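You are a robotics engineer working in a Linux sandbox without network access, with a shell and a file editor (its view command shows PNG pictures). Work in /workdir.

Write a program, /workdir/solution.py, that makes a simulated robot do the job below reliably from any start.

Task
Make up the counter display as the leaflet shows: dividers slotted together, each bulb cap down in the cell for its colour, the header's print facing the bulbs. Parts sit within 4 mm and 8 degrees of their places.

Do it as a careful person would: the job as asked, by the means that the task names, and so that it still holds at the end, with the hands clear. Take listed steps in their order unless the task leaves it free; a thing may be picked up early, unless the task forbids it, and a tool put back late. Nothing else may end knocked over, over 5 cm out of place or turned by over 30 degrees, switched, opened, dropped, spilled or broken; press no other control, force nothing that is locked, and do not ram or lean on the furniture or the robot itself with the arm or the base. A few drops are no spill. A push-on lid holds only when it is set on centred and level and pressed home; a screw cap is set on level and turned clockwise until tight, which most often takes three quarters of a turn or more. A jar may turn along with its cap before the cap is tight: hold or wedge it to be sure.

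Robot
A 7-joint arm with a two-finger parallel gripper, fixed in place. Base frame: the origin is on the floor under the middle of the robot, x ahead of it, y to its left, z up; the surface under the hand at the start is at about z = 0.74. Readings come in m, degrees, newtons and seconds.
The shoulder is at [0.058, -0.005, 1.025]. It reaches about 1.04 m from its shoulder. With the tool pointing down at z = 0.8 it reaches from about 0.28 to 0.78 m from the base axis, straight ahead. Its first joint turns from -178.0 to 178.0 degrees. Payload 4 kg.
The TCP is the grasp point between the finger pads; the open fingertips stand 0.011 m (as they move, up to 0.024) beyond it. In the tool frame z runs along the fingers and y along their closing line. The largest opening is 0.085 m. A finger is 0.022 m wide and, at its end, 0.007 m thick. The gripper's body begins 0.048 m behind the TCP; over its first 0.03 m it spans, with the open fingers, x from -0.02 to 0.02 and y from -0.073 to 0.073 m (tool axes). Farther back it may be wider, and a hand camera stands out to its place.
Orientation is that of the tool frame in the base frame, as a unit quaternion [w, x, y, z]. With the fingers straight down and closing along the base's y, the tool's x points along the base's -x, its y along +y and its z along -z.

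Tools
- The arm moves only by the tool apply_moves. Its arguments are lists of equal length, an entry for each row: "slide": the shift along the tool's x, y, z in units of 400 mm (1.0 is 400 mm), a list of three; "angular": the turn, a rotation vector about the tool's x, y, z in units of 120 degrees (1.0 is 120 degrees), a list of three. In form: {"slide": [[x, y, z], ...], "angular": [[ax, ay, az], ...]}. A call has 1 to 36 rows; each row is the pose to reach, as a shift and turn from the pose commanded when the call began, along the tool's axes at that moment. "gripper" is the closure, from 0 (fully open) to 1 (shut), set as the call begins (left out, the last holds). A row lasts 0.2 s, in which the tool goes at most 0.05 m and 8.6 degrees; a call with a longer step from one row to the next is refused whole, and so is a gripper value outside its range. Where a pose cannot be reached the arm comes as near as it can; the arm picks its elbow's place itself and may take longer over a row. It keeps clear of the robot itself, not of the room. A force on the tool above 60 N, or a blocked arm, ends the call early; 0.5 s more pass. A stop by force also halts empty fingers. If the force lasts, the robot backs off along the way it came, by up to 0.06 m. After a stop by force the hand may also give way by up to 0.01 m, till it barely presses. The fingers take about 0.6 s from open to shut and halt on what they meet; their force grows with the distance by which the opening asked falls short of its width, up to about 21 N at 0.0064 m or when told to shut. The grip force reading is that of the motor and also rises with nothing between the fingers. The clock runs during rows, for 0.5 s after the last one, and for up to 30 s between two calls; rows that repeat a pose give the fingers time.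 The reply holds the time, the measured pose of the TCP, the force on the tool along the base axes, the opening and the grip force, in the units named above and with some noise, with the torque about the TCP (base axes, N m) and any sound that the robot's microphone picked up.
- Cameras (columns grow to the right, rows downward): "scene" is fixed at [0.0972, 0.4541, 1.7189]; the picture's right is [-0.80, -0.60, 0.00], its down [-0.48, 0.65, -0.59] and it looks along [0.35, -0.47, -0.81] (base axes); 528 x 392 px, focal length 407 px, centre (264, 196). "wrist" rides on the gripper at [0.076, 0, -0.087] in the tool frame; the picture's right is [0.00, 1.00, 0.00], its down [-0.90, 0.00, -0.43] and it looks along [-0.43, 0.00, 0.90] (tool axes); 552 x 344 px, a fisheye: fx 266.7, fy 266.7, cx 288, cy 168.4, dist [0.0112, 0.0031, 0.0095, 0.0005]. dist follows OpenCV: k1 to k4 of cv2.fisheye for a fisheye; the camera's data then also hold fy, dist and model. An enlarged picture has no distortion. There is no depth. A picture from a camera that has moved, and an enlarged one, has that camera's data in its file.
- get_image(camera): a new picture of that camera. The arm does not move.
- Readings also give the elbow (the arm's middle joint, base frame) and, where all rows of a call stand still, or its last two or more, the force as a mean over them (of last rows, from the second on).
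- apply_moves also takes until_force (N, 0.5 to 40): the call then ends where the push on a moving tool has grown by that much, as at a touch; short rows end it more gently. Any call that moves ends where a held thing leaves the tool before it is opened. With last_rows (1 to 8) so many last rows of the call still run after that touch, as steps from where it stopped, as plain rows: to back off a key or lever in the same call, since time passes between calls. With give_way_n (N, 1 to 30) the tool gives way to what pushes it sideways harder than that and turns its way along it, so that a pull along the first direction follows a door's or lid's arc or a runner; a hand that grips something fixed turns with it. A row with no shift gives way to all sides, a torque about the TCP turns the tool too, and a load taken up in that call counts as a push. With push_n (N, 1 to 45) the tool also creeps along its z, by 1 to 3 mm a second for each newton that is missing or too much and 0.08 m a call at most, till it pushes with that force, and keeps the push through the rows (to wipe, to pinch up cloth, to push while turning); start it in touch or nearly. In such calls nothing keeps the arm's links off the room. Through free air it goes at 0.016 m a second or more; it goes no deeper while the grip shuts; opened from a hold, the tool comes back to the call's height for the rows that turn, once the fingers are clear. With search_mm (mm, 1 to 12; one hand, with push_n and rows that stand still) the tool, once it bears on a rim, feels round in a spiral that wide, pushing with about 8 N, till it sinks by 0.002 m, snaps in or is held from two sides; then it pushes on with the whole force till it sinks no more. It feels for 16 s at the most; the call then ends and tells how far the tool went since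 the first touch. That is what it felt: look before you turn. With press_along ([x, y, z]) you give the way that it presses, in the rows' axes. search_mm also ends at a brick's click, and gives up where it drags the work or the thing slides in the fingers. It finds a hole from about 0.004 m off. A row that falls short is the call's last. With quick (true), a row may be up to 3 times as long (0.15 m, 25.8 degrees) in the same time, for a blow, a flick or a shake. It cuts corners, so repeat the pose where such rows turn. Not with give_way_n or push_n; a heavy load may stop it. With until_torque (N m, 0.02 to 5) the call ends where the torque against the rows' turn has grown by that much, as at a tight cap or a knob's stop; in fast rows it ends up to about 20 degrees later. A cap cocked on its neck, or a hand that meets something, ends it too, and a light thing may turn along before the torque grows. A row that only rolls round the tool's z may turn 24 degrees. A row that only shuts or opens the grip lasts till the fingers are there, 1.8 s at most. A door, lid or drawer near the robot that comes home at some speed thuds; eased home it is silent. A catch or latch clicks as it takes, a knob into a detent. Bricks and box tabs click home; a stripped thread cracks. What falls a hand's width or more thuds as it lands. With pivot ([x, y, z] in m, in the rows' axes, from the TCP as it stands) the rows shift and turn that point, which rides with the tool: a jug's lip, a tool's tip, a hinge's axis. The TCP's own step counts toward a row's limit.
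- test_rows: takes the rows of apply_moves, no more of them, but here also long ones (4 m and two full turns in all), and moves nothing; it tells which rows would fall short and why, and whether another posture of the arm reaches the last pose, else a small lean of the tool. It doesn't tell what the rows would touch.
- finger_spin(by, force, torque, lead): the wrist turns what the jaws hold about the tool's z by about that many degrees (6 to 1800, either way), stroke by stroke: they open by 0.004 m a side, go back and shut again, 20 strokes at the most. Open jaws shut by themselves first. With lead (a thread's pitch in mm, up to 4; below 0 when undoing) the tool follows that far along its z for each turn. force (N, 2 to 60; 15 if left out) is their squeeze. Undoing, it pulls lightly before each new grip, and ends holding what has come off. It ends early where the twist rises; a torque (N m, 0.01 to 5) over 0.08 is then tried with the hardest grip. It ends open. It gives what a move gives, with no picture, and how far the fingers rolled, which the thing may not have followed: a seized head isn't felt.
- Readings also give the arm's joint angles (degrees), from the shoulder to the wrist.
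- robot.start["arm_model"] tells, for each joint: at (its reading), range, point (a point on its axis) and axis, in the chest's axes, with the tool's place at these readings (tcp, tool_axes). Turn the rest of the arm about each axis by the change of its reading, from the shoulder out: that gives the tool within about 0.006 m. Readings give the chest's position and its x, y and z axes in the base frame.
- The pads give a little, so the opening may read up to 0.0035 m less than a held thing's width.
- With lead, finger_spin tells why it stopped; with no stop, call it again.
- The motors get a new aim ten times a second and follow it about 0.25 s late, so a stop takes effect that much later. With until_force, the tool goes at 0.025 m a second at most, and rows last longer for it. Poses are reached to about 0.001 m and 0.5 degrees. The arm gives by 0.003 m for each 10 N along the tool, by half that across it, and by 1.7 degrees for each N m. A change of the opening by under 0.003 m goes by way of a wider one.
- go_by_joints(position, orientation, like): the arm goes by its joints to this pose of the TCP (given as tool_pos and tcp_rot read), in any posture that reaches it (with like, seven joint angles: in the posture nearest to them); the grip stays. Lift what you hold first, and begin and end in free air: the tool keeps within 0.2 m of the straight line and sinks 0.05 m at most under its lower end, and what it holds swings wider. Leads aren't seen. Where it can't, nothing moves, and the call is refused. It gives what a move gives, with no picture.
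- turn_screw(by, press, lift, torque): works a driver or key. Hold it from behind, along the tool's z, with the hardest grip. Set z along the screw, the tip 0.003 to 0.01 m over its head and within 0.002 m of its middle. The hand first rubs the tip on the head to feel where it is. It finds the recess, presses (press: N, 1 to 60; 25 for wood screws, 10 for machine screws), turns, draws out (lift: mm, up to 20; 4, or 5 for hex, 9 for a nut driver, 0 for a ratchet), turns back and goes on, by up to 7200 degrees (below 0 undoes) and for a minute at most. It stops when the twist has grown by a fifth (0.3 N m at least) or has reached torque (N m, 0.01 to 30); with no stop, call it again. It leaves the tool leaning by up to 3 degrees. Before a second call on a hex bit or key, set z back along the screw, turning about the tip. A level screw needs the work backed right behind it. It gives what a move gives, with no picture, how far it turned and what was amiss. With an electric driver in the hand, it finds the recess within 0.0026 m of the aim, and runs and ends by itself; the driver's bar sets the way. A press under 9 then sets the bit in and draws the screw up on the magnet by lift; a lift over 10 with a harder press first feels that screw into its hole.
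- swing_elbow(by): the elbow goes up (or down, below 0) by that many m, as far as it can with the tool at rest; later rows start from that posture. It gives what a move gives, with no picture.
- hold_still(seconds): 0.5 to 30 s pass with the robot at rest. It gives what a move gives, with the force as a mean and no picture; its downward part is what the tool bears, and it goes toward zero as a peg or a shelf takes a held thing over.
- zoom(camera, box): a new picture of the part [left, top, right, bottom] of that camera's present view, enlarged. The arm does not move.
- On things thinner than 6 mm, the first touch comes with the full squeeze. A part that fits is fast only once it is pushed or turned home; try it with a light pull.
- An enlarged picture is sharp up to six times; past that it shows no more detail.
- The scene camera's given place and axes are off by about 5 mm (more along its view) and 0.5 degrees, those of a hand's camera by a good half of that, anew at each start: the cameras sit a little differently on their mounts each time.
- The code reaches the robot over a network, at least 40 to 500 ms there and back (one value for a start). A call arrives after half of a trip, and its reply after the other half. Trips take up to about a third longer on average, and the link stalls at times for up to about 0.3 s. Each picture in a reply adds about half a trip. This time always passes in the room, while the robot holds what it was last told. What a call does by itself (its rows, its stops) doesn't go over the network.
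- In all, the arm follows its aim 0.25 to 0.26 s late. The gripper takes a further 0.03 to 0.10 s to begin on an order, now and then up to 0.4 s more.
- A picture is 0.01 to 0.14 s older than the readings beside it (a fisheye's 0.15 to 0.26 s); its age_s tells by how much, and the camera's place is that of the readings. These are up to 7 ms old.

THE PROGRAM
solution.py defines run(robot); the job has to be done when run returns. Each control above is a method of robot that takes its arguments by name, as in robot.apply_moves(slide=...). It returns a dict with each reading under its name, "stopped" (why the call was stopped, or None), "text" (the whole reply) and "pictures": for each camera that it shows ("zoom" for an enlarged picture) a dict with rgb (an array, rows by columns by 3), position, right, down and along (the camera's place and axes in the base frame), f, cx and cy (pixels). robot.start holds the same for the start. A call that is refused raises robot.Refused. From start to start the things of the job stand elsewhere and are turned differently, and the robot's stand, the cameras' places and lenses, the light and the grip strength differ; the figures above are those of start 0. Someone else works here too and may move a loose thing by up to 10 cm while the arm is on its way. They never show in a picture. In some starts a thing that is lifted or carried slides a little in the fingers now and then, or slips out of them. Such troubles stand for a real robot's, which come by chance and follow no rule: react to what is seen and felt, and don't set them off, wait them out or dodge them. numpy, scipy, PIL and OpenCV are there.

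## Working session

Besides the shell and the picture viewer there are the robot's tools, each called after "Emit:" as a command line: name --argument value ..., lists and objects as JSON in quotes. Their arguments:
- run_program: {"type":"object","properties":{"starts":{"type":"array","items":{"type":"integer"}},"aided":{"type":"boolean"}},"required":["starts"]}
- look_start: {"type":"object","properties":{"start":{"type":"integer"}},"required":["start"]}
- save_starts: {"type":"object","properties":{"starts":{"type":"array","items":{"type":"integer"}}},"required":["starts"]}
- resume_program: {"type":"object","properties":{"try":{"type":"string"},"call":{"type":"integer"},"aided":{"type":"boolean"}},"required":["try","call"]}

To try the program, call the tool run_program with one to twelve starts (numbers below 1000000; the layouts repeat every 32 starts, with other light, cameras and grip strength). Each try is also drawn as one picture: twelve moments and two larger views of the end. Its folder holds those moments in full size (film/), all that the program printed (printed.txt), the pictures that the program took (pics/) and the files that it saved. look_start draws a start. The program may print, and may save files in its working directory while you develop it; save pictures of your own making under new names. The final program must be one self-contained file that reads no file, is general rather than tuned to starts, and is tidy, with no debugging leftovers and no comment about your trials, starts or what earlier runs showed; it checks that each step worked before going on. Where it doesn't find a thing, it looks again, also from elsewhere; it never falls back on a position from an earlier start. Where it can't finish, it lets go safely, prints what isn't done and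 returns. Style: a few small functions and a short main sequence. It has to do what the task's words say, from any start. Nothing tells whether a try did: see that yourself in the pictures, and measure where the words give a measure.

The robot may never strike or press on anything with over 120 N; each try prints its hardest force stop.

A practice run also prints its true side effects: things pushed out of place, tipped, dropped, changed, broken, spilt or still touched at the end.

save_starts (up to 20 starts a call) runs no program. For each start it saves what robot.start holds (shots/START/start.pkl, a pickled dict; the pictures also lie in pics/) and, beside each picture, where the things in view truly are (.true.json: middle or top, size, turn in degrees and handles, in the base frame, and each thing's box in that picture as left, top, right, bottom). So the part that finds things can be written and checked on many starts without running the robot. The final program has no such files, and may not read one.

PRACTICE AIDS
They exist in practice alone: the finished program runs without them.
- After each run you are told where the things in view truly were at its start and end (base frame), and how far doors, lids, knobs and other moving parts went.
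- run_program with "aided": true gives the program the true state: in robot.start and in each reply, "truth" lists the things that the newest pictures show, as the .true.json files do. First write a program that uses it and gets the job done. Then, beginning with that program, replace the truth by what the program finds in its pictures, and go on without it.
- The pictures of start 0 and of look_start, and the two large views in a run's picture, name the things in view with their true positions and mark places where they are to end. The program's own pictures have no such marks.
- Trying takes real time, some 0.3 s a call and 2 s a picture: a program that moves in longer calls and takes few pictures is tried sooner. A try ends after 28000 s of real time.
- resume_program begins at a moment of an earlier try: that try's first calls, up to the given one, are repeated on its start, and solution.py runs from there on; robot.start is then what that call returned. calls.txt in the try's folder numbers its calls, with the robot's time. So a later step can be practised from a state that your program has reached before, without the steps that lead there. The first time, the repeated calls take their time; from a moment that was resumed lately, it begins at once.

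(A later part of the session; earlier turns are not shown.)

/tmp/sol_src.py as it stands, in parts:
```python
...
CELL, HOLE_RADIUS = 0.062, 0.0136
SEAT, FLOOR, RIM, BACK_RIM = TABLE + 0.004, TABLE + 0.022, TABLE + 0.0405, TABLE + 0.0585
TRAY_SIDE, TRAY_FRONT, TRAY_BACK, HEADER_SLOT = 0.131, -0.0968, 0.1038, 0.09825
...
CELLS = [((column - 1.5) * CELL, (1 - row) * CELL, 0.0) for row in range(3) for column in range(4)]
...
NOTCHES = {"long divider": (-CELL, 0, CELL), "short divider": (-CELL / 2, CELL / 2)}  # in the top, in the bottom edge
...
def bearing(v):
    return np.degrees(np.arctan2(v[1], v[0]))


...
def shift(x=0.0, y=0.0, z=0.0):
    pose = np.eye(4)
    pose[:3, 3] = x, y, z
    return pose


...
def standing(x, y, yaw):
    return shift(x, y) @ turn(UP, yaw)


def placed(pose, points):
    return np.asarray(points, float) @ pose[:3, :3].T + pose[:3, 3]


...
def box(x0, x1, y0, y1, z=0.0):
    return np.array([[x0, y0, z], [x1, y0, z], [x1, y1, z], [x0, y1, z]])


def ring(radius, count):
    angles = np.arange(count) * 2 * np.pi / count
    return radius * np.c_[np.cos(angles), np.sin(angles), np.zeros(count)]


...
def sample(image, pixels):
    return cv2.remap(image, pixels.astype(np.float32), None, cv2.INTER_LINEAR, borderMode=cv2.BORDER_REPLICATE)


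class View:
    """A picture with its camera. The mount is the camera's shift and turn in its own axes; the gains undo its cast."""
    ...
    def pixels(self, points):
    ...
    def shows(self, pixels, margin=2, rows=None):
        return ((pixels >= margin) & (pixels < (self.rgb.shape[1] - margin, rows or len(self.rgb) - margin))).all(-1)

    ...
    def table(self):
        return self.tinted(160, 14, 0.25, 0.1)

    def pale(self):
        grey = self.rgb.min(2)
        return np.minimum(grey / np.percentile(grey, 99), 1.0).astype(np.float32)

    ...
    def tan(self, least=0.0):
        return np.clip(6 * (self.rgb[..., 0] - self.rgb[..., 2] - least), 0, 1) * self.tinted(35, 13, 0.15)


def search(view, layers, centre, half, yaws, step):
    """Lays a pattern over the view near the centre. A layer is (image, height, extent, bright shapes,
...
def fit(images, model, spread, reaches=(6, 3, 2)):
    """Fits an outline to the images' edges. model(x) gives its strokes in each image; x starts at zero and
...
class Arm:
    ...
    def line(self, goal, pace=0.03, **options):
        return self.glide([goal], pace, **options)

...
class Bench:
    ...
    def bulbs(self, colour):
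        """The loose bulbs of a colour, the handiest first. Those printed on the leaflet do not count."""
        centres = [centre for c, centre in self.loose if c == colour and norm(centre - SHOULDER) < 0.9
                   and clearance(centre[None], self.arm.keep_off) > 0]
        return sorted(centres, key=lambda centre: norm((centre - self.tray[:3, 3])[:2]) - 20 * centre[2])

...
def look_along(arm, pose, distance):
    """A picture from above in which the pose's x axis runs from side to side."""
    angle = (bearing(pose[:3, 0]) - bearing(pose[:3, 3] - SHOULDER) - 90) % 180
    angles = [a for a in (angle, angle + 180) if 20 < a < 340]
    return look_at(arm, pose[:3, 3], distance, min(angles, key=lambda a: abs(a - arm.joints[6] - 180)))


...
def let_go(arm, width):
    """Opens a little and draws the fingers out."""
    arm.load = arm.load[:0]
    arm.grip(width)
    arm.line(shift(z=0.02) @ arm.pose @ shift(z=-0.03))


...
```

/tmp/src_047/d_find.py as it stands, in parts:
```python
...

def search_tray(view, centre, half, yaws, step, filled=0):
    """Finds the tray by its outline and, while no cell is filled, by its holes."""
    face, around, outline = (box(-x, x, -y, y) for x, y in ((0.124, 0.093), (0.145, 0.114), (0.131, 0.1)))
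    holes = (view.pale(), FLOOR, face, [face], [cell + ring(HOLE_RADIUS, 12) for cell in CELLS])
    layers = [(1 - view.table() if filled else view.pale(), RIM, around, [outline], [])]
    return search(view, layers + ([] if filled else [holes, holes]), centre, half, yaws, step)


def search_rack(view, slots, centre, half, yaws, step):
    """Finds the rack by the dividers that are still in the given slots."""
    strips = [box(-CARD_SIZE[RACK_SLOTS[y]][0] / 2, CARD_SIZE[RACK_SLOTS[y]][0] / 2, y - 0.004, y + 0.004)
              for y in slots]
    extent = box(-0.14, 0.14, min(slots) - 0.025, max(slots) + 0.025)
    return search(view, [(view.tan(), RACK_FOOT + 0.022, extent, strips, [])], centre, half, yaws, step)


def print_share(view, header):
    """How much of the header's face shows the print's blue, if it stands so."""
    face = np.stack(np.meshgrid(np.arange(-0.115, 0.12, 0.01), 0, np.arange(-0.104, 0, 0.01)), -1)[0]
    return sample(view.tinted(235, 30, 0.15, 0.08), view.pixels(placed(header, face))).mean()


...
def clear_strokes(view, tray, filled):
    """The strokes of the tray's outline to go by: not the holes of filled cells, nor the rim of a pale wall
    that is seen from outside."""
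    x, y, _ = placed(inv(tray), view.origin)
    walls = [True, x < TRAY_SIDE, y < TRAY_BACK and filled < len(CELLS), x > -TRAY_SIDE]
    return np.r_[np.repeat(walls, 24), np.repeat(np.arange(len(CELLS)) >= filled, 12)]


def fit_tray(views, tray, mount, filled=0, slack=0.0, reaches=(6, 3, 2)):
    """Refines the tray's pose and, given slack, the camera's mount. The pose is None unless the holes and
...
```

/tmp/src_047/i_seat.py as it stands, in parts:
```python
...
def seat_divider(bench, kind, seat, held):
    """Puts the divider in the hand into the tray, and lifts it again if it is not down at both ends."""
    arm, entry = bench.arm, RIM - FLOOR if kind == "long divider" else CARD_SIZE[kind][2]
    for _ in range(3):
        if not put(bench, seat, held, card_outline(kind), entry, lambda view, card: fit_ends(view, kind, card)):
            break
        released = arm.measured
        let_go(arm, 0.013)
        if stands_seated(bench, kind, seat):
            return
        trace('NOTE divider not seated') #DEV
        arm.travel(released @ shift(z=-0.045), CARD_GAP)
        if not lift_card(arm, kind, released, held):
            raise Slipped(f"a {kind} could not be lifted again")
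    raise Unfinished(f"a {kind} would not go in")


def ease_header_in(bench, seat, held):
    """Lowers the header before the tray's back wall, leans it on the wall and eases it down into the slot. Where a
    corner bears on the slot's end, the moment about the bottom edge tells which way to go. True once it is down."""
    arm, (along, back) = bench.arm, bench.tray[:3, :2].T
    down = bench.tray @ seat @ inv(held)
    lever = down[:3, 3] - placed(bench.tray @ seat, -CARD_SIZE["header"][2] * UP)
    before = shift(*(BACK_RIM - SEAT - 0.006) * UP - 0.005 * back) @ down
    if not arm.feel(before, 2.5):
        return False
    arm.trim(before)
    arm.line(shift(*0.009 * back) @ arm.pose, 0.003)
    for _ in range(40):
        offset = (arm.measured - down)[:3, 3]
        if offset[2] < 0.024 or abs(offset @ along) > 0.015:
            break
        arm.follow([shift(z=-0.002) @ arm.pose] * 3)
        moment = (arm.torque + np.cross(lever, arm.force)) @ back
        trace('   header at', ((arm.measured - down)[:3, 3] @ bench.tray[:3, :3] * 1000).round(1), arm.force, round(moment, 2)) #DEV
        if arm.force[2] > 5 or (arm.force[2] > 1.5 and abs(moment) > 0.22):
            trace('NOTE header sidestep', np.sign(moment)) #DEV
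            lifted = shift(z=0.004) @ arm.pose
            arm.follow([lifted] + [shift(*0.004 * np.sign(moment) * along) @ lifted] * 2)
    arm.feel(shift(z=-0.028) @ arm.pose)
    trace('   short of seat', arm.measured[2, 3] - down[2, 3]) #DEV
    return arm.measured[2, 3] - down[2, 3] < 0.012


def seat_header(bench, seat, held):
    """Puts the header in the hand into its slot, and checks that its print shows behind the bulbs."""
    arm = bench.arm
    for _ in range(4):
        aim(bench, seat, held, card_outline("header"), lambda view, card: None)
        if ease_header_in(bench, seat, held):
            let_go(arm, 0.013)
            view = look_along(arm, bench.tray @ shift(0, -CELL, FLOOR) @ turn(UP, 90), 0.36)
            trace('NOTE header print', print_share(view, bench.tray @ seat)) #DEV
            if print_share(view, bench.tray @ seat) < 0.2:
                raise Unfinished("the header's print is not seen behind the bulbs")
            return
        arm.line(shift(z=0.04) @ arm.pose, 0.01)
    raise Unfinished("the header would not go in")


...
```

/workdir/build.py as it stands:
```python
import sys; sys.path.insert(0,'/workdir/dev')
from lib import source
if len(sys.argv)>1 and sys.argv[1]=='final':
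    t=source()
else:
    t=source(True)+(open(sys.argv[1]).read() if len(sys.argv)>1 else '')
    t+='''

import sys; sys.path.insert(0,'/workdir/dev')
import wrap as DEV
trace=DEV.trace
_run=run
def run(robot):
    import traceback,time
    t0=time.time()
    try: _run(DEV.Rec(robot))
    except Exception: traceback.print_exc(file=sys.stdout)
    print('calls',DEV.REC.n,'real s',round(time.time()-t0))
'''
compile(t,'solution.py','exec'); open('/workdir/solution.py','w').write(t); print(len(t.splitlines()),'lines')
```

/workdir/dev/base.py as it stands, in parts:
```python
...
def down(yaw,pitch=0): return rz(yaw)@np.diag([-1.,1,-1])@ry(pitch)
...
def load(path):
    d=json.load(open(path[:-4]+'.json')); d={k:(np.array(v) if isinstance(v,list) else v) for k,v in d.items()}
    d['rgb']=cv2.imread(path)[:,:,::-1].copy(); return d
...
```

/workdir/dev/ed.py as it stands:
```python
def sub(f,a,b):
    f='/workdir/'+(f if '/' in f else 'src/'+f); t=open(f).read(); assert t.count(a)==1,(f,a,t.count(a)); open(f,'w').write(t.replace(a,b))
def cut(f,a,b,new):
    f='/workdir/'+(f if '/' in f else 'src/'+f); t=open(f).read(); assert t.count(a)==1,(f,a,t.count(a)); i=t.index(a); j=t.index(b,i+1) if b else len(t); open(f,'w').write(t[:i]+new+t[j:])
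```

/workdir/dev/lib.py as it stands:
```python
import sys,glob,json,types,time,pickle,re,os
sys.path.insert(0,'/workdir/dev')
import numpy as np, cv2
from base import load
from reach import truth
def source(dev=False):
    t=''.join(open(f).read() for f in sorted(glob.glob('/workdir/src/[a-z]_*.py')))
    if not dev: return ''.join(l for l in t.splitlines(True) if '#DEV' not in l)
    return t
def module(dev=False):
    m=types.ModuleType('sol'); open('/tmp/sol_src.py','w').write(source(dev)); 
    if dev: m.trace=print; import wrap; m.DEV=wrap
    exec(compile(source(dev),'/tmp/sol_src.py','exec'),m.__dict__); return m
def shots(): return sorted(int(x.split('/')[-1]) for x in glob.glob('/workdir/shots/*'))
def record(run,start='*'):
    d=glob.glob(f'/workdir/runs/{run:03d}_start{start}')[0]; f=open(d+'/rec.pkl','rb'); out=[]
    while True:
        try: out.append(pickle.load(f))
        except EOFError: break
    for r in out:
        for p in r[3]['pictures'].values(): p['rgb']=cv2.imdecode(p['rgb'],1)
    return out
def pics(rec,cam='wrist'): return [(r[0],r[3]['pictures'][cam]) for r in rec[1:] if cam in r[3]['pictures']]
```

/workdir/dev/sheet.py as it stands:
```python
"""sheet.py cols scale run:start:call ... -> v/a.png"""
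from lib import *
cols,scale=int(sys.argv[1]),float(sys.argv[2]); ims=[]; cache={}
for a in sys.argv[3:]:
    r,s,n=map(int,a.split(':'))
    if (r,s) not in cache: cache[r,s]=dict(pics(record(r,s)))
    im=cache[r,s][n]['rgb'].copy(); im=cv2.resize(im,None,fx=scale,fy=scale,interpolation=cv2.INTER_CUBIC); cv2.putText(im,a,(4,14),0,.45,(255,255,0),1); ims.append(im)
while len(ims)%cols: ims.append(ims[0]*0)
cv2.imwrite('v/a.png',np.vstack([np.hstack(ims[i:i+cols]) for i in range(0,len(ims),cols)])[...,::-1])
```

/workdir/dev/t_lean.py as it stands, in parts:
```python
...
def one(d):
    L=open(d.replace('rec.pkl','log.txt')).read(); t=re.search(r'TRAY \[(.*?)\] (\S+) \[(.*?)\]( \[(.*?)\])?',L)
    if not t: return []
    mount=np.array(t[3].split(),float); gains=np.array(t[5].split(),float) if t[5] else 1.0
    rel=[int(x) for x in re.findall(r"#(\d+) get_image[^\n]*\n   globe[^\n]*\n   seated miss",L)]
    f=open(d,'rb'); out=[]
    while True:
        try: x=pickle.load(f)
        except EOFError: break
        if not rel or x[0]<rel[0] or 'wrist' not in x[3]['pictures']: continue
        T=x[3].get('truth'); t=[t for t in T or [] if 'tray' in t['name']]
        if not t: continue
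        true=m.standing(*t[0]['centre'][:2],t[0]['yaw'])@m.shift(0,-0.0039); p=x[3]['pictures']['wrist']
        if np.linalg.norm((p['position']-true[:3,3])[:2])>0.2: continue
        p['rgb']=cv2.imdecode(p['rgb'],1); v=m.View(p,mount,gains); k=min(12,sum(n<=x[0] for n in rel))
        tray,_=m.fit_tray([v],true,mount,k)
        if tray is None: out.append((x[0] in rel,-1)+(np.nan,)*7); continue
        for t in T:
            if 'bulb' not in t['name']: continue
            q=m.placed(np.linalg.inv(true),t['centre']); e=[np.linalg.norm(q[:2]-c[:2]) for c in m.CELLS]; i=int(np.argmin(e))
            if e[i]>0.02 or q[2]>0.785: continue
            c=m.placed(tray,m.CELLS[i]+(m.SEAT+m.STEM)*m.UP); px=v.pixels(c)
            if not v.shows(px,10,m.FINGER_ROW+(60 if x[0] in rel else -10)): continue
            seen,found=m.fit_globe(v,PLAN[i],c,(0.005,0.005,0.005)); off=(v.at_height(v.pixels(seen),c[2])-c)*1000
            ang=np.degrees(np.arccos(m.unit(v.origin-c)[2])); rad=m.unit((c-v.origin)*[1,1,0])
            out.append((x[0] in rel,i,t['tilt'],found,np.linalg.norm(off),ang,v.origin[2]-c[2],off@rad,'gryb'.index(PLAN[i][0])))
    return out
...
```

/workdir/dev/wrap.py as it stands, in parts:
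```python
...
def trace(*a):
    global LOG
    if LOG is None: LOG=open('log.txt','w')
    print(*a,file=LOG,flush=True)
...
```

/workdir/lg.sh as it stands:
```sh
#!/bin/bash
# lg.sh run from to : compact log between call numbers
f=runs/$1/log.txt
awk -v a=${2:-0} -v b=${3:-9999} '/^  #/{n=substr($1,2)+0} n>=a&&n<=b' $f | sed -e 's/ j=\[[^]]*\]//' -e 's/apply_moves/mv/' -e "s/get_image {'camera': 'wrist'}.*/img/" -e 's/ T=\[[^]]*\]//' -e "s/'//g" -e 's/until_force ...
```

View /workdir/v/a.png

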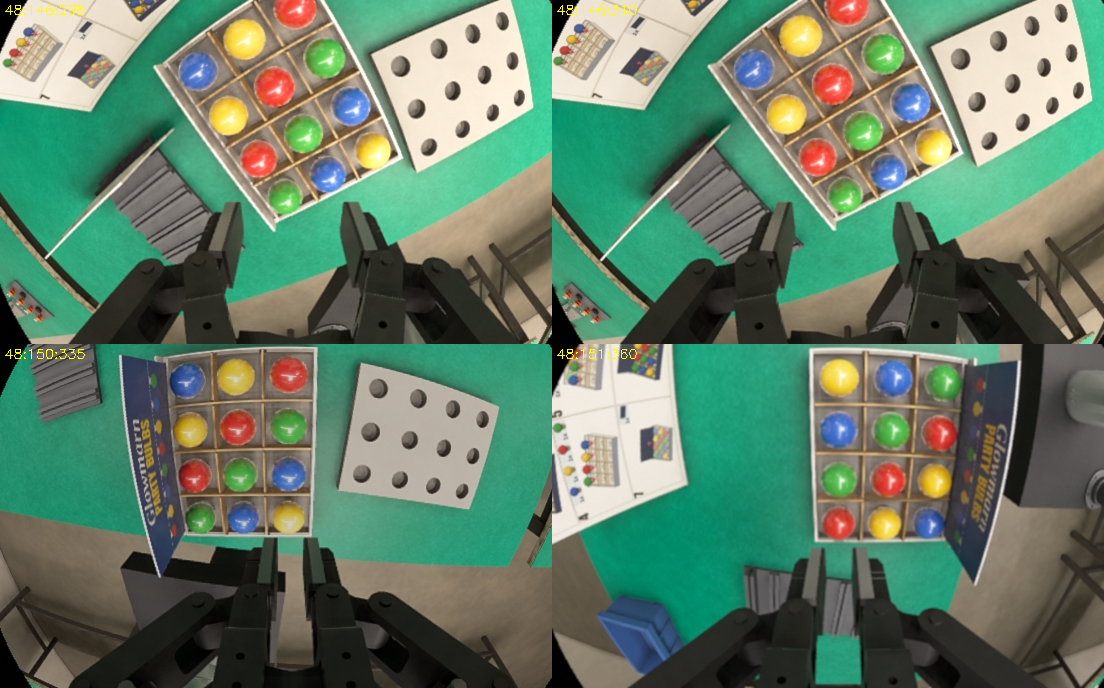

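```bash
cd /workdir && cat > dev/t_cards_end.py <<'EOF'
from lib import *
m=module()
import re
for r in map(int,sys.argv[1:]):
  for d in sorted(glob.glob(f'/workdir/runs/{r:03d}*/rec.pkl')):
    f=open(d,'rb'); T=None
    while True:
        try: x=pickle.load(f)
        except EOFError: break
        if x[3].get('truth') and x[3]['pictures']: T=x[3]['truth']
    if not T: continue
    t=[t for t in T if 'tray' in t['name']]
    if not t: continue
    I=np.linalg.inv(m.standing(*t[0]['centre'][:2],t[0]['yaw'])@m.shift(0,-0.0035)); out=[]; w=0
    for t in T:
        p=m.placed(I,t['centre'])
        if 'header' in t['name']: out.append(('header',((p-[0,m.HEADER_SLOT,0.819])*1000).round(1).tolist(),t['tilt']))
        if 'long' in t['name']: w=max(w,np.hypot(p[0],abs(p[1])-0.031))
        if 'short' in t['name']: w=max(w,np.hypot(p[1],min(abs(p[0]),abs(abs(p[0])-0.062))))
    print(d.split('/')[-2],out,'divider',round(w*1000,1))
EOF
python dev/t_cards_end.py 42 44 46 47 48; python - <<'EOF'
import json,glob
f=sorted(glob.glob('/workdir/shots/*/pics/*scene.true.json'))[0]
print(json.dumps(json.load(open(f)))[:900])
EOF
```

```text
042_start110 [('header', [27.6, 225.6, -62.0], 90)] divider 1.4
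042_start112 [('header', [0.9, 2.3, 0.0], 2)] divider 1.4
042_start114 [('header', [-1.9, 0.8, 0.0], 0)] divider 1.0
042_start115 [('header', [0.3, 1.3, 0.0], 1)] divider 1.6
042_start120 [('header', [-358.5, -41.7, 4.0], 3)] divider 1.7
042_start122 [('header', [42.7, 277.3, -715.0], 142)] divider 2.0
042_start123 [('header', [1.4, 0.0, 0.0], 0)] divider 0.8
042_start126 [('header', [2.0, 1.4, 0.0], 1)] divider 0.9
042_start97 [('header', [16.2, -255.0, -4.0], 0)] divider 1.2
042_start98 [('header', [-1.1, 1.3, 0.0], 2)] divider 1.0
044_start120 [('header', [-0.9, 1.5, 0.0], 2)] divider 1.5
044_start129 [('header', [0.2, 2.2, 0.0], 2)] divider 0.8
044_start131 [('header', [-1.3, -2.2, 0.0], 2)] divider 1.7
044_start132 [('header', [0.6, -0.3, 0.0], 0)] divider 1.2
044_start133 [('header', [0.7, 0.3, 0.0], 1)] divider 1.3
044_start134 [('header', [-1.9, 1.4, 0.0], 1)] divider 1.2
044_start135 [('header', [-0.6, 1.3, 0.0], 2)] divider 1.1
044_start136 [('header', [-0.6, 1.7, 0.0], 2)] divider 1.1
044_start138 [('header', [1.4, 0.0, 0.0], 0)] divider 1.6
044_start139 [('header', [0.6, 1.3, 0.0], 1)] divider 1.1
044_start140 [('header', [-1.5, 1.8, 0.0], 2)] divider 1.2
044_start141 [('header', [-0.8, 1.9, 0.0], 1)] divider 1.5
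046_start160 [('header', [1.3, 0.3, 0.0], 0)] divider 1.3
046_start162 [('header', [3.0, 0.9, 0.0], 1)] divider 1.8
046_start186 [('header', [-0.9, 1.5, 0.0], 2)] divider 1.0
047_start161 [('header', [2.8, 1.4, 0.0], 1)] divider 0.8
047_start190 [('header', [1.3, -0.6, 0.0], 0)] divider 0.8
047_start194 [('header', [2.2, 1.5, 0.0], 1)] divider 0.7
048_start142 [('header', [1.0, 2.1, 0.0], 2)] divider 2.0
048_start143 [('header', [-0.3, 1.3, 0.0], 2)] divider 1.6
048_start144 [('header', [0.0, 1.8, 0.0], 1)] divider 1.3
048_start145 [('header', [-2.0, 0.2, 0.0], 0)] divider 1.1
048_start146 [('header', [50.4, 172.4, 4.0], 3)] divider 1.5
048_start147 [('header', [0.3, 1.3, 0.0], 2)] divider 1.1
048_start148 [('header', [-2.4, 1.4, 0.0], 1)] divider 1.4
048_start149 [('header', [1.0, 0.3, 0.0], 0)] divider 1.7
048_start150 [('header', [-0.9, -4.0, 0.0], 3)] divider 0.8
048_start151 [('header', [1.0, 0.2, 0.0], 0)] divider 0.5
048_start152 [('header', [-0.7, 0.7, 0.0], 0)] divider 0.7
048_start153 [('header', [1.9, 1.5, 0.0], 1)] divider 1.7
{"time_s": 0.0, "things": [{"name": "display tray", "centre": [0.551, -0.004, 0.769], "size": [0.262, 0.201, 0.058], "yaw": -90.0, "tilt": 0, "foot_top_z": [0.74, 0.798], "box": [170, 163, 287, 272]}, {"name": "long divider", "centre": [0.588, 0.308, 0.761], "size": [0.254, 0.003, 0.026], "yaw": -91.0, "tilt": 0, "foot_top_z": [0.748, 0.774], "box": [96, 253, 177, 332]}, {"name": "long divider", "centre": [0.63, 0.307, 0.761], "size": [0.254, 0.003, 0.026], "yaw": -91.0, "tilt": 0, "foot_top_z": [0.748, 0.774], "box": [84, 244, 166, 321]}, {"name": "short divider", "centre": [0.462, 0.311, 0.761], "size": [0.184, 0.003, 0.026], "yaw": -91.0, "tilt": 0, "foot_top_z": [0.748, 0.774], "box": [144, 291, 202, 355]}, {"name": "short divider",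 "centre": [0.504, 0.31, 0.761], "size": [0.184, 0.003, 0.026], "yaw": -91.0, "tilt": 0, "foot_top_z": [0.748, 0.774], "box": [131, 281, 190, 343]}, {"nam
```

```bash
cd /workdir && grep -h "^RACK" runs/04[2468]*/log.txt runs/047*/log.txt | awk '{print $2,$3}' | sort -k2 -n | head -5; grep -h "header print" runs/04[2-8]*/log.txt | awk '{print $4}' | sort -n | head -8 | tr '\n' ' '; cat > /tmp/t.py <<'EOF'
import sys; sys.path.insert(0,'/workdir/dev')
from lib import *
m=module()
for r,s in ((48,151),(48,150),(47,190),(46,186),(48,153)):
    rec=record(r,s); n,p=pics(rec)[-1]; T=rec[n][3]['truth']; t=[t for t in T if 'tray' in t['name']][0]
    L=open(f'/workdir/runs/{r:03d}_start{s}/log.txt').read(); g=re.search(r'TRAY \[(.*?)\] (\S+) \[(.*?)\]( \[(.*?)\])?',L)
    v=m.View(p,np.array(g[3].split(),float),np.array(g[5].split(),float))
    h=m.standing(*t['centre'][:2],t['yaw'])@m.shift(0,-0.0035)@m.shift(0,m.HEADER_SLOT,0.894)
    face = np.stack(np.meshgrid(np.arange(-0.115, 0.12, 0.01), 0, np.arange(-0.104, 0, 0.01)), -1)[0]
    px=v.pixels(m.placed(h,face))
    print(s,[np.percentile(m.sample(c,px),(10,30,50,70,90)).round(2).tolist() for c in v.hsv], np.percentile(m.sample(v.pale(),px),(10,50,90)))
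EOF
python /tmp/t.py
```

```text
0.623685 0.53484184
0.6300725 0.5351267
0.536544 0.55163944
0.57245636 0.5612238
0.5715006 0.56150126
0.26371625 0.38678163 0.3873772 0.42339534 0.44207948 0.5323153 0.53935105 0.5560118 151 [[32.71, 177.66, 213.65, 245.37, 288.74], [0.06, 0.1, 0.18, 0.29, 0.48], [0.23, 0.25, 0.27, 0.32, 0.46]] [0.1965 0.248  0.3662]
150 [[43.0, 155.88, 220.34, 233.24, 256.94], [0.06, 0.16, 0.25, 0.39, 0.57], [0.29, 0.32, 0.34, 0.46, 0.63]] [0.2853 0.3727 0.8395]
190 [[39.15, 207.04, 224.51, 233.94, 255.79], [0.09, 0.13, 0.19, 0.32, 0.51], [0.28, 0.31, 0.33, 0.39, 0.54]] [0.2453 0.3115 0.489 ]
186 [[36.51, 192.3, 223.24, 236.97, 260.29], [0.09, 0.15, 0.25, 0.34, 0.47], [0.25, 0.29, 0.3, 0.33, 0.49]] [0.1904 0.2375 0.2894]
153 [[50.9, 223.22, 226.73, 233.38, 238.35], [0.17, 0.23, 0.34, 0.45, 0.5], [0.47, 0.5, 0.54, 0.58, 0.79]] [0.2789 0.3646 0.4715]
```

```bash
cd /workdir && cat > /tmp/e1.py <<'EOF'
import sys; sys.path.insert(0,'/workdir/dev')
from ed import *
cut('d_find.py','def search_tray(','def search_rack(','''def search_tray(view, centre, half, yaws, step, filled=0):
    """Finds the tray by its outline and its holes or, once cells are filled, its dividers."""
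    face, around, outline = (box(-x, x, -y, y) for x, y in ((0.124, 0.093), (0.145, 0.114), (0.131, 0.1)))
    if filled:
        strips = ([box(x - 0.003, x + 0.003, -0.09, 0.09) for x in NOTCHES["long divider"]] +
                  [box(-0.12, 0.12, y - 0.003, y + 0.003) for y in NOTCHES["short divider"]])
        rim, inside = 1 - view.table(), (view.tan(), FLOOR + 0.02, face, strips, [])
    else:
        rim, inside = view.pale(), (view.pale(), FLOOR, face, [face], [cell + ring(HOLE_RADIUS, 12) for cell in CELLS])
    return search(view, [(rim, RIM, around, [outline], []), inside, inside], centre, half, yaws, step)


''')
sub('d_find.py','''not the holes of filled cells, nor the rim of a pale wall
    that is seen from outside."""''','''not the holes of filled cells, nor the rim of a pale wall
    that is seen from outside, nor the back rim from right above, where a held header would hide it."""''')
sub('d_find.py','y < TRAY_BACK and filled < len(CELLS), x','y < HEADER_SLOT - 0.012, x')
sub('i_seat.py','''    trace('   short of seat', arm.measured[2, 3] - down[2, 3]) #DEV
    return arm.measured[2, 3] - down[2, 3] < 0.012
''','''    trace('   short of seat', arm.measured[2, 3] - down[2, 3]) #DEV
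    return arm.measured[2, 3] - down[2, 3] < 0.012
''')
sub('i_seat.py','''            let_go(arm, 0.013)
            view = look_along(arm, bench.tray @ shift(0, -CELL, FLOOR)''','''            arm.line(shift(*0.002 * bench.tray[:3, 1]) @ arm.pose, 0.001)
            trace('   leaned', ((arm.measured @ held - bench.tray @ seat)[:3, 3] @ bench.tray[:3, :3] * 1000).round(1), arm.force) #DEV
            let_go(arm, 0.013)
            view = look_along(arm, bench.tray @ shift(0, -CELL, FLOOR)''')
sub('i_seat.py','if print_share(view, bench.tray @ seat) < 0.2:','if print_share(view, bench.tray @ seat) < 0.1:')
sub('i_seat.py','''"""Puts the header in the hand into its slot, and checks that its print shows behind the bulbs."""''','''"""Puts the header in the hand into its slot, rests it on the back wall and checks that its print shows."""''')
EOF
python /tmp/e1.py; cat > dev/t_findtray.py <<'EOF'
from lib import *
from multiprocessing import Pool
m=module()
def one(d):
    L=open(d.replace('rec.pkl','log.txt')).read(); t=re.search(r'TRAY \[(.*?)\] (\S+) \[(.*?)\]( \[(.*?)\])?',L)
    if not t: return []
    mount=np.array(t[3].split(),float); gains=np.array(t[5].split(),float) if t[5] else 1.0
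    rel=[int(x) for x in re.findall(r"#(\d+) get_image[^\n]*\n   globe[^\n]*\n   seated miss",L)]
    want=[int(x) for x in re.findall(r"#(\d+) get_image[^\n]*\n   tray fit[^\n]*\n(?:   leans|  #|   tray fit)",L)]
    f=open(d,'rb'); out=[]; rng=np.random.default_rng(1)
    while True:
        try: x=pickle.load(f)
        except EOFError: break
        if not rel or x[0]<rel[0] or x[0] not in want: continue
        T=x[3].get('truth'); t=[t for t in T or [] if 'tray' in t['name']]
        if not t: continue
        true=m.standing(*t[0]['centre'][:2],t[0]['yaw'])@m.shift(0,-0.0035); p=x[3]['pictures']['wrist']
        p['rgb']=cv2.imdecode(p['rgb'],1); v=m.View(p,mount,gains); k=min(12,sum(n<=x[0] for n in rel))
        last=true@m.standing(*rng.uniform(-0.06,0.06,2),rng.uniform(-20,20))
        res=None
        for i,(sc,g) in enumerate(m.search_tray(v,last[:2,3],0.14,m.bearing(last[:,0])+np.arange(-45,46,2),0.003,k)):
            tray,_=m.fit_tray([v],g,mount,k,reaches=(9,4,2))
            if tray is not None: res=(i,sc,*(np.linalg.inv(true)@g)[:2,3]*1000,*(np.linalg.inv(true)@tray)[:2,3]*1000,m.bearing((np.linalg.inv(true)@tray)[:,0])); break
        if res is None or np.hypot(*res[4:6])>2.5: print(d,x[0],k,res)
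        out.append((k,)+(res or (np.nan,)*7))
    return out
ds=[d for r in map(int,sys.argv[1:]) for d in sorted(glob.glob(f'/workdir/runs/{r:03d}*/rec.pkl'))]
with Pool(2) as p: R=np.array([o for r in p.map(one,ds) for o in r],float)
np.set_printoptions(suppress=True,precision=2); print(len(R)); print(np.nanpercentile(R,(0,5,50,95,100),axis=0))
EOF
python dev/t_findtray.py 44 45 46 47 48
```

```text
125
[[ 4.    0.    0.59 -2.84 -1.87 -0.99 -1.12 -0.61]
 [ 4.    0.    0.63 -1.58 -0.9  -0.92 -0.59 -0.57]
 [ 8.    0.    0.69  0.24  0.75  0.05  0.27  0.06]
 [12.    0.    0.75  1.58  2.55  0.91  1.03  0.49]
 [12.    0.    0.77  2.6   3.17  1.58  1.28  0.61]]
```

```bash
cd /workdir && ./lg.sh 048_start142 300 323 140; python dev/sheet.py 2 1 48:142:316 48:142:318 48:142:320 48:144:268
```

```text
  #300 mv {gripper: 0.776, rows: 18} t=573.9 p=[0.1797, 0.7831, 0.9734] F=[-0.2, 0.8, 0.5] w=0.0188 g=0.1  
  #301 mv {gripper: 0.776, rows: 16} t=577.8 p=[0.1983, 0.766, 0.951] F=[0.0, 0.6, 0.1] w=0.0188 g=0.1  
  #302 img
   card fit [-0.0002  0.1588] 38 36
   TRUE card err mm [ 1.1 -1.2 -0. ] yaw -0.5 tilt 0
  #303 mv {uf: 4.0, rows: 10} t=580.8 p=[0.2002, 0.7788, 0.9054] F=[0.4, 0.4, 0.4] w=0.0188 g=0.0  
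  #304 mv {gripper: 1.0, rows: 1} t=581.9 p=[0.1995, 0.7766, 0.9059] F=[-1.9, -2.0, 1.7] w=0.0063 g=31.4  
  #305 mv {rows: 7} t=584.3 p=[0.2023, 0.7791, 0.9354] F=[-0.4, 0.0, -0.3] w=0.0 g=26.6 stopped in row 7: the held thing left the tool stopp
NOTE card slipped
  #306 mv {gripper: 0.776, rows: 1} t=585.4 p=[0.2022, 0.7791, 0.9355] F=[-0.5, 0.1, -0.6] w=0.0188 g=0.1  
  #307 mv {rows: 5} t=587.1 p=[0.2012, 0.7687, 0.9848] F=[0.0, 0.5, -0.7] w=0.0188 g=0.1  
  #308 mv {rows: 6} t=589.0 p=[0.0756, 0.7964, 0.9739] F=[0.2, -0.3, -0.3] w=0.0188 g=0.1  
  #309 img
   card fit [ 0.0041 -0.0218] 28 30
   end -1 False -5.2 0.88959503 0.13444502651691442
   TRUE card err mm [ 1.4 -3.3 -0. ] yaw -0.4 tilt 2
GRIP ((-2.7755575615628914e-17), 180, 5, 18, 0) 15.70422787230183
  #310 mv {gripper: 0.776, rows: 7} t=591.6 p=[0.2069, 0.7652, 0.9506] F=[0.2, 0.4, -0.4] w=0.0188 g=0.1  
  #311 img
   card fit [-0.0002  0.1232] 38 38
   TRUE card err mm [ 1.4 -3.1 -0. ] yaw -0.6 tilt 2
  #312 mv {uf: 4.0, rows: 10} t=594.6 p=[0.2057, 0.78, 0.9086] F=[-0.6, 0.7, -0.8] w=0.0188 g=0.0  
  #313 mv {gripper: 1.0, rows: 1} t=595.7 p=[0.2047, 0.7794, 0.9097] F=[-2.0, -1.0, 3.0] w=0.0059 g=31.0  
  #314 mv {rows: 7} t=597.8 p=[0.2061, 0.7805, 0.9371] F=[0.4, 0.1, -0.8] w=0.0025 g=27.0  
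  #315 mv {rows: 15} t=601.5 p=[0.3144, 0.5231, 0.9899] F=[-0.6, -0.6, -1.2] w=0.0025 g=26.7  
  #316 img
   tray fit [-0.0005 -0.0001  0.0379] [14.  1.  0. 13.] [15.  1.  0. 14.]
   held None tray None
   TRUE held header moved in hand mm (tool axes) [3.2 0.6 3.2] left after look None tilt 0
  #317 mv {rows: 7} t=604.1 p=[0.3762, 0.4412, 1.0006] F=[-0.1, 0.1, 0.4] w=0.0025 g=27.1  
  #318 img
   tray fit [-0.0002 -0.0086 -0.8969] [22.  4.  0. 18.] [22.  4.  0. 20.]
  #319 mv {rows: 7} t=606.9 p=[0.3157, 0.5235, 0.9866] F=[0.4, -0.4, 0.2] w=0.0025 g=27.0  
  #320 img
   tray fit [-0.0002 -0.0001 -0.05  ] [14.  2.  0. 11.] [14.  2.  0. 13.]
   held None tray None
   TRUE held header moved in hand mm (tool axes) [2.7 0.7 3.1] left after look None tilt 0
  #321 mv {uf: 2.5, rows: 7} t=609.4 p=[0.3171, 0.5157, 0.9516] F=[-0.3, -0.2, -0.4] w=0.0025 g=27.3  
  #322 mv {rows: 2} t=610.5 p=[0.317, 0.5175, 0.9518] F=[0.6, 0.2, -0.4] w=0.0025 g=27.2  
  #323 mv {rows: 7} t=612.6 p=[0.3109, 0.5234, 0.9528] F=[0.2, -0.1, -0.9] w=0.0025 g=27.1  
```

View /workdir/v/a.png

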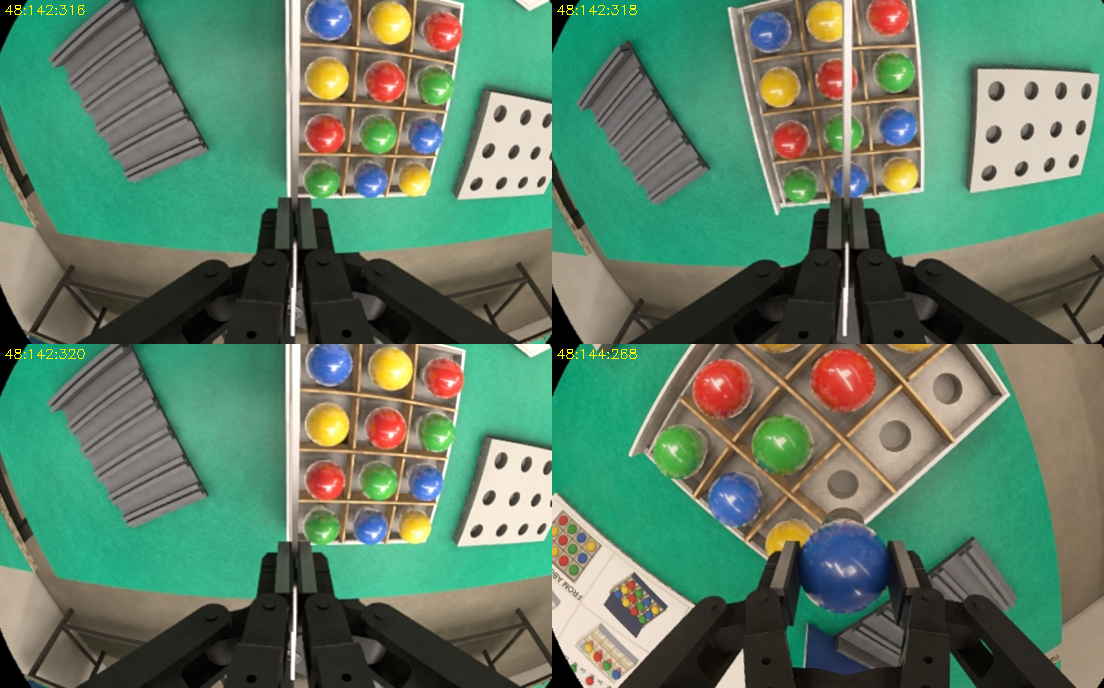

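```bash
cd /workdir && cp -r src /tmp/src_049; python build.py final && (python -m pyflakes solution.py 2>&1 | head); awk 'length>122{print FILENAME":"NR": "length}' solution.py; python - <<'EOF'
import ast,re
t=open('/workdir/solution.py').read(); tree=ast.parse(t)
names=set()
for n in ast.walk(tree):
    if isinstance(n,(ast.FunctionDef,ast.ClassDef)): names.add(n.name)
for n in tree.body:
    if isinstance(n,ast.Assign):
        for x in ast.walk(n.targets[0]):
            if isinstance(x,ast.Name): names.add(x.id)
print([n for n in names if len(re.findall(r'\b'+n+r'\b',t))<2])
for f in ast.walk(tree):
    if isinstance(f,ast.FunctionDef):
        st={x.id for x in ast.walk(f) if isinstance(x,ast.Name) and isinstance(x.ctx,ast.Store)}|{a.arg for a in f.args.args}
        ld={x.id for x in ast.walk(f) if isinstance(x,ast.Name) and isinstance(x.ctx,ast.Load)}
        if st-ld-{'_','self'}: print(f.name,st-ld-{'_'})
print(sorted(((f.end_lineno-f.lineno+1,f.name) for f in ast.walk(tree) if isinstance(f,ast.FunctionDef)),reverse=True)[:12])
EOF
grep -n "trace\|DEV\|truth\|open(" solution.py; python build.py
```

```text
1503 lines
python3.13: No module named pyflakes
solution.py:426: 123
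solution.py:703: 123
solution.py:737: 124
solution.py:1351: 123
['run']
[(40, 'plan_card_grip'), (33, 'plan_edge_grip'), (27, 'plan_bulb_grip'), (25, 'bring_bulb'), (24, 'search'), (24, 'lay_on_tray'), (22, 'ease_header_in'), (21, 'travel'), (21, 'read_plan'), (20, 'fit_ends'), (18, 'take_card'), (18, 'fit_strip')]
1554 lines
```

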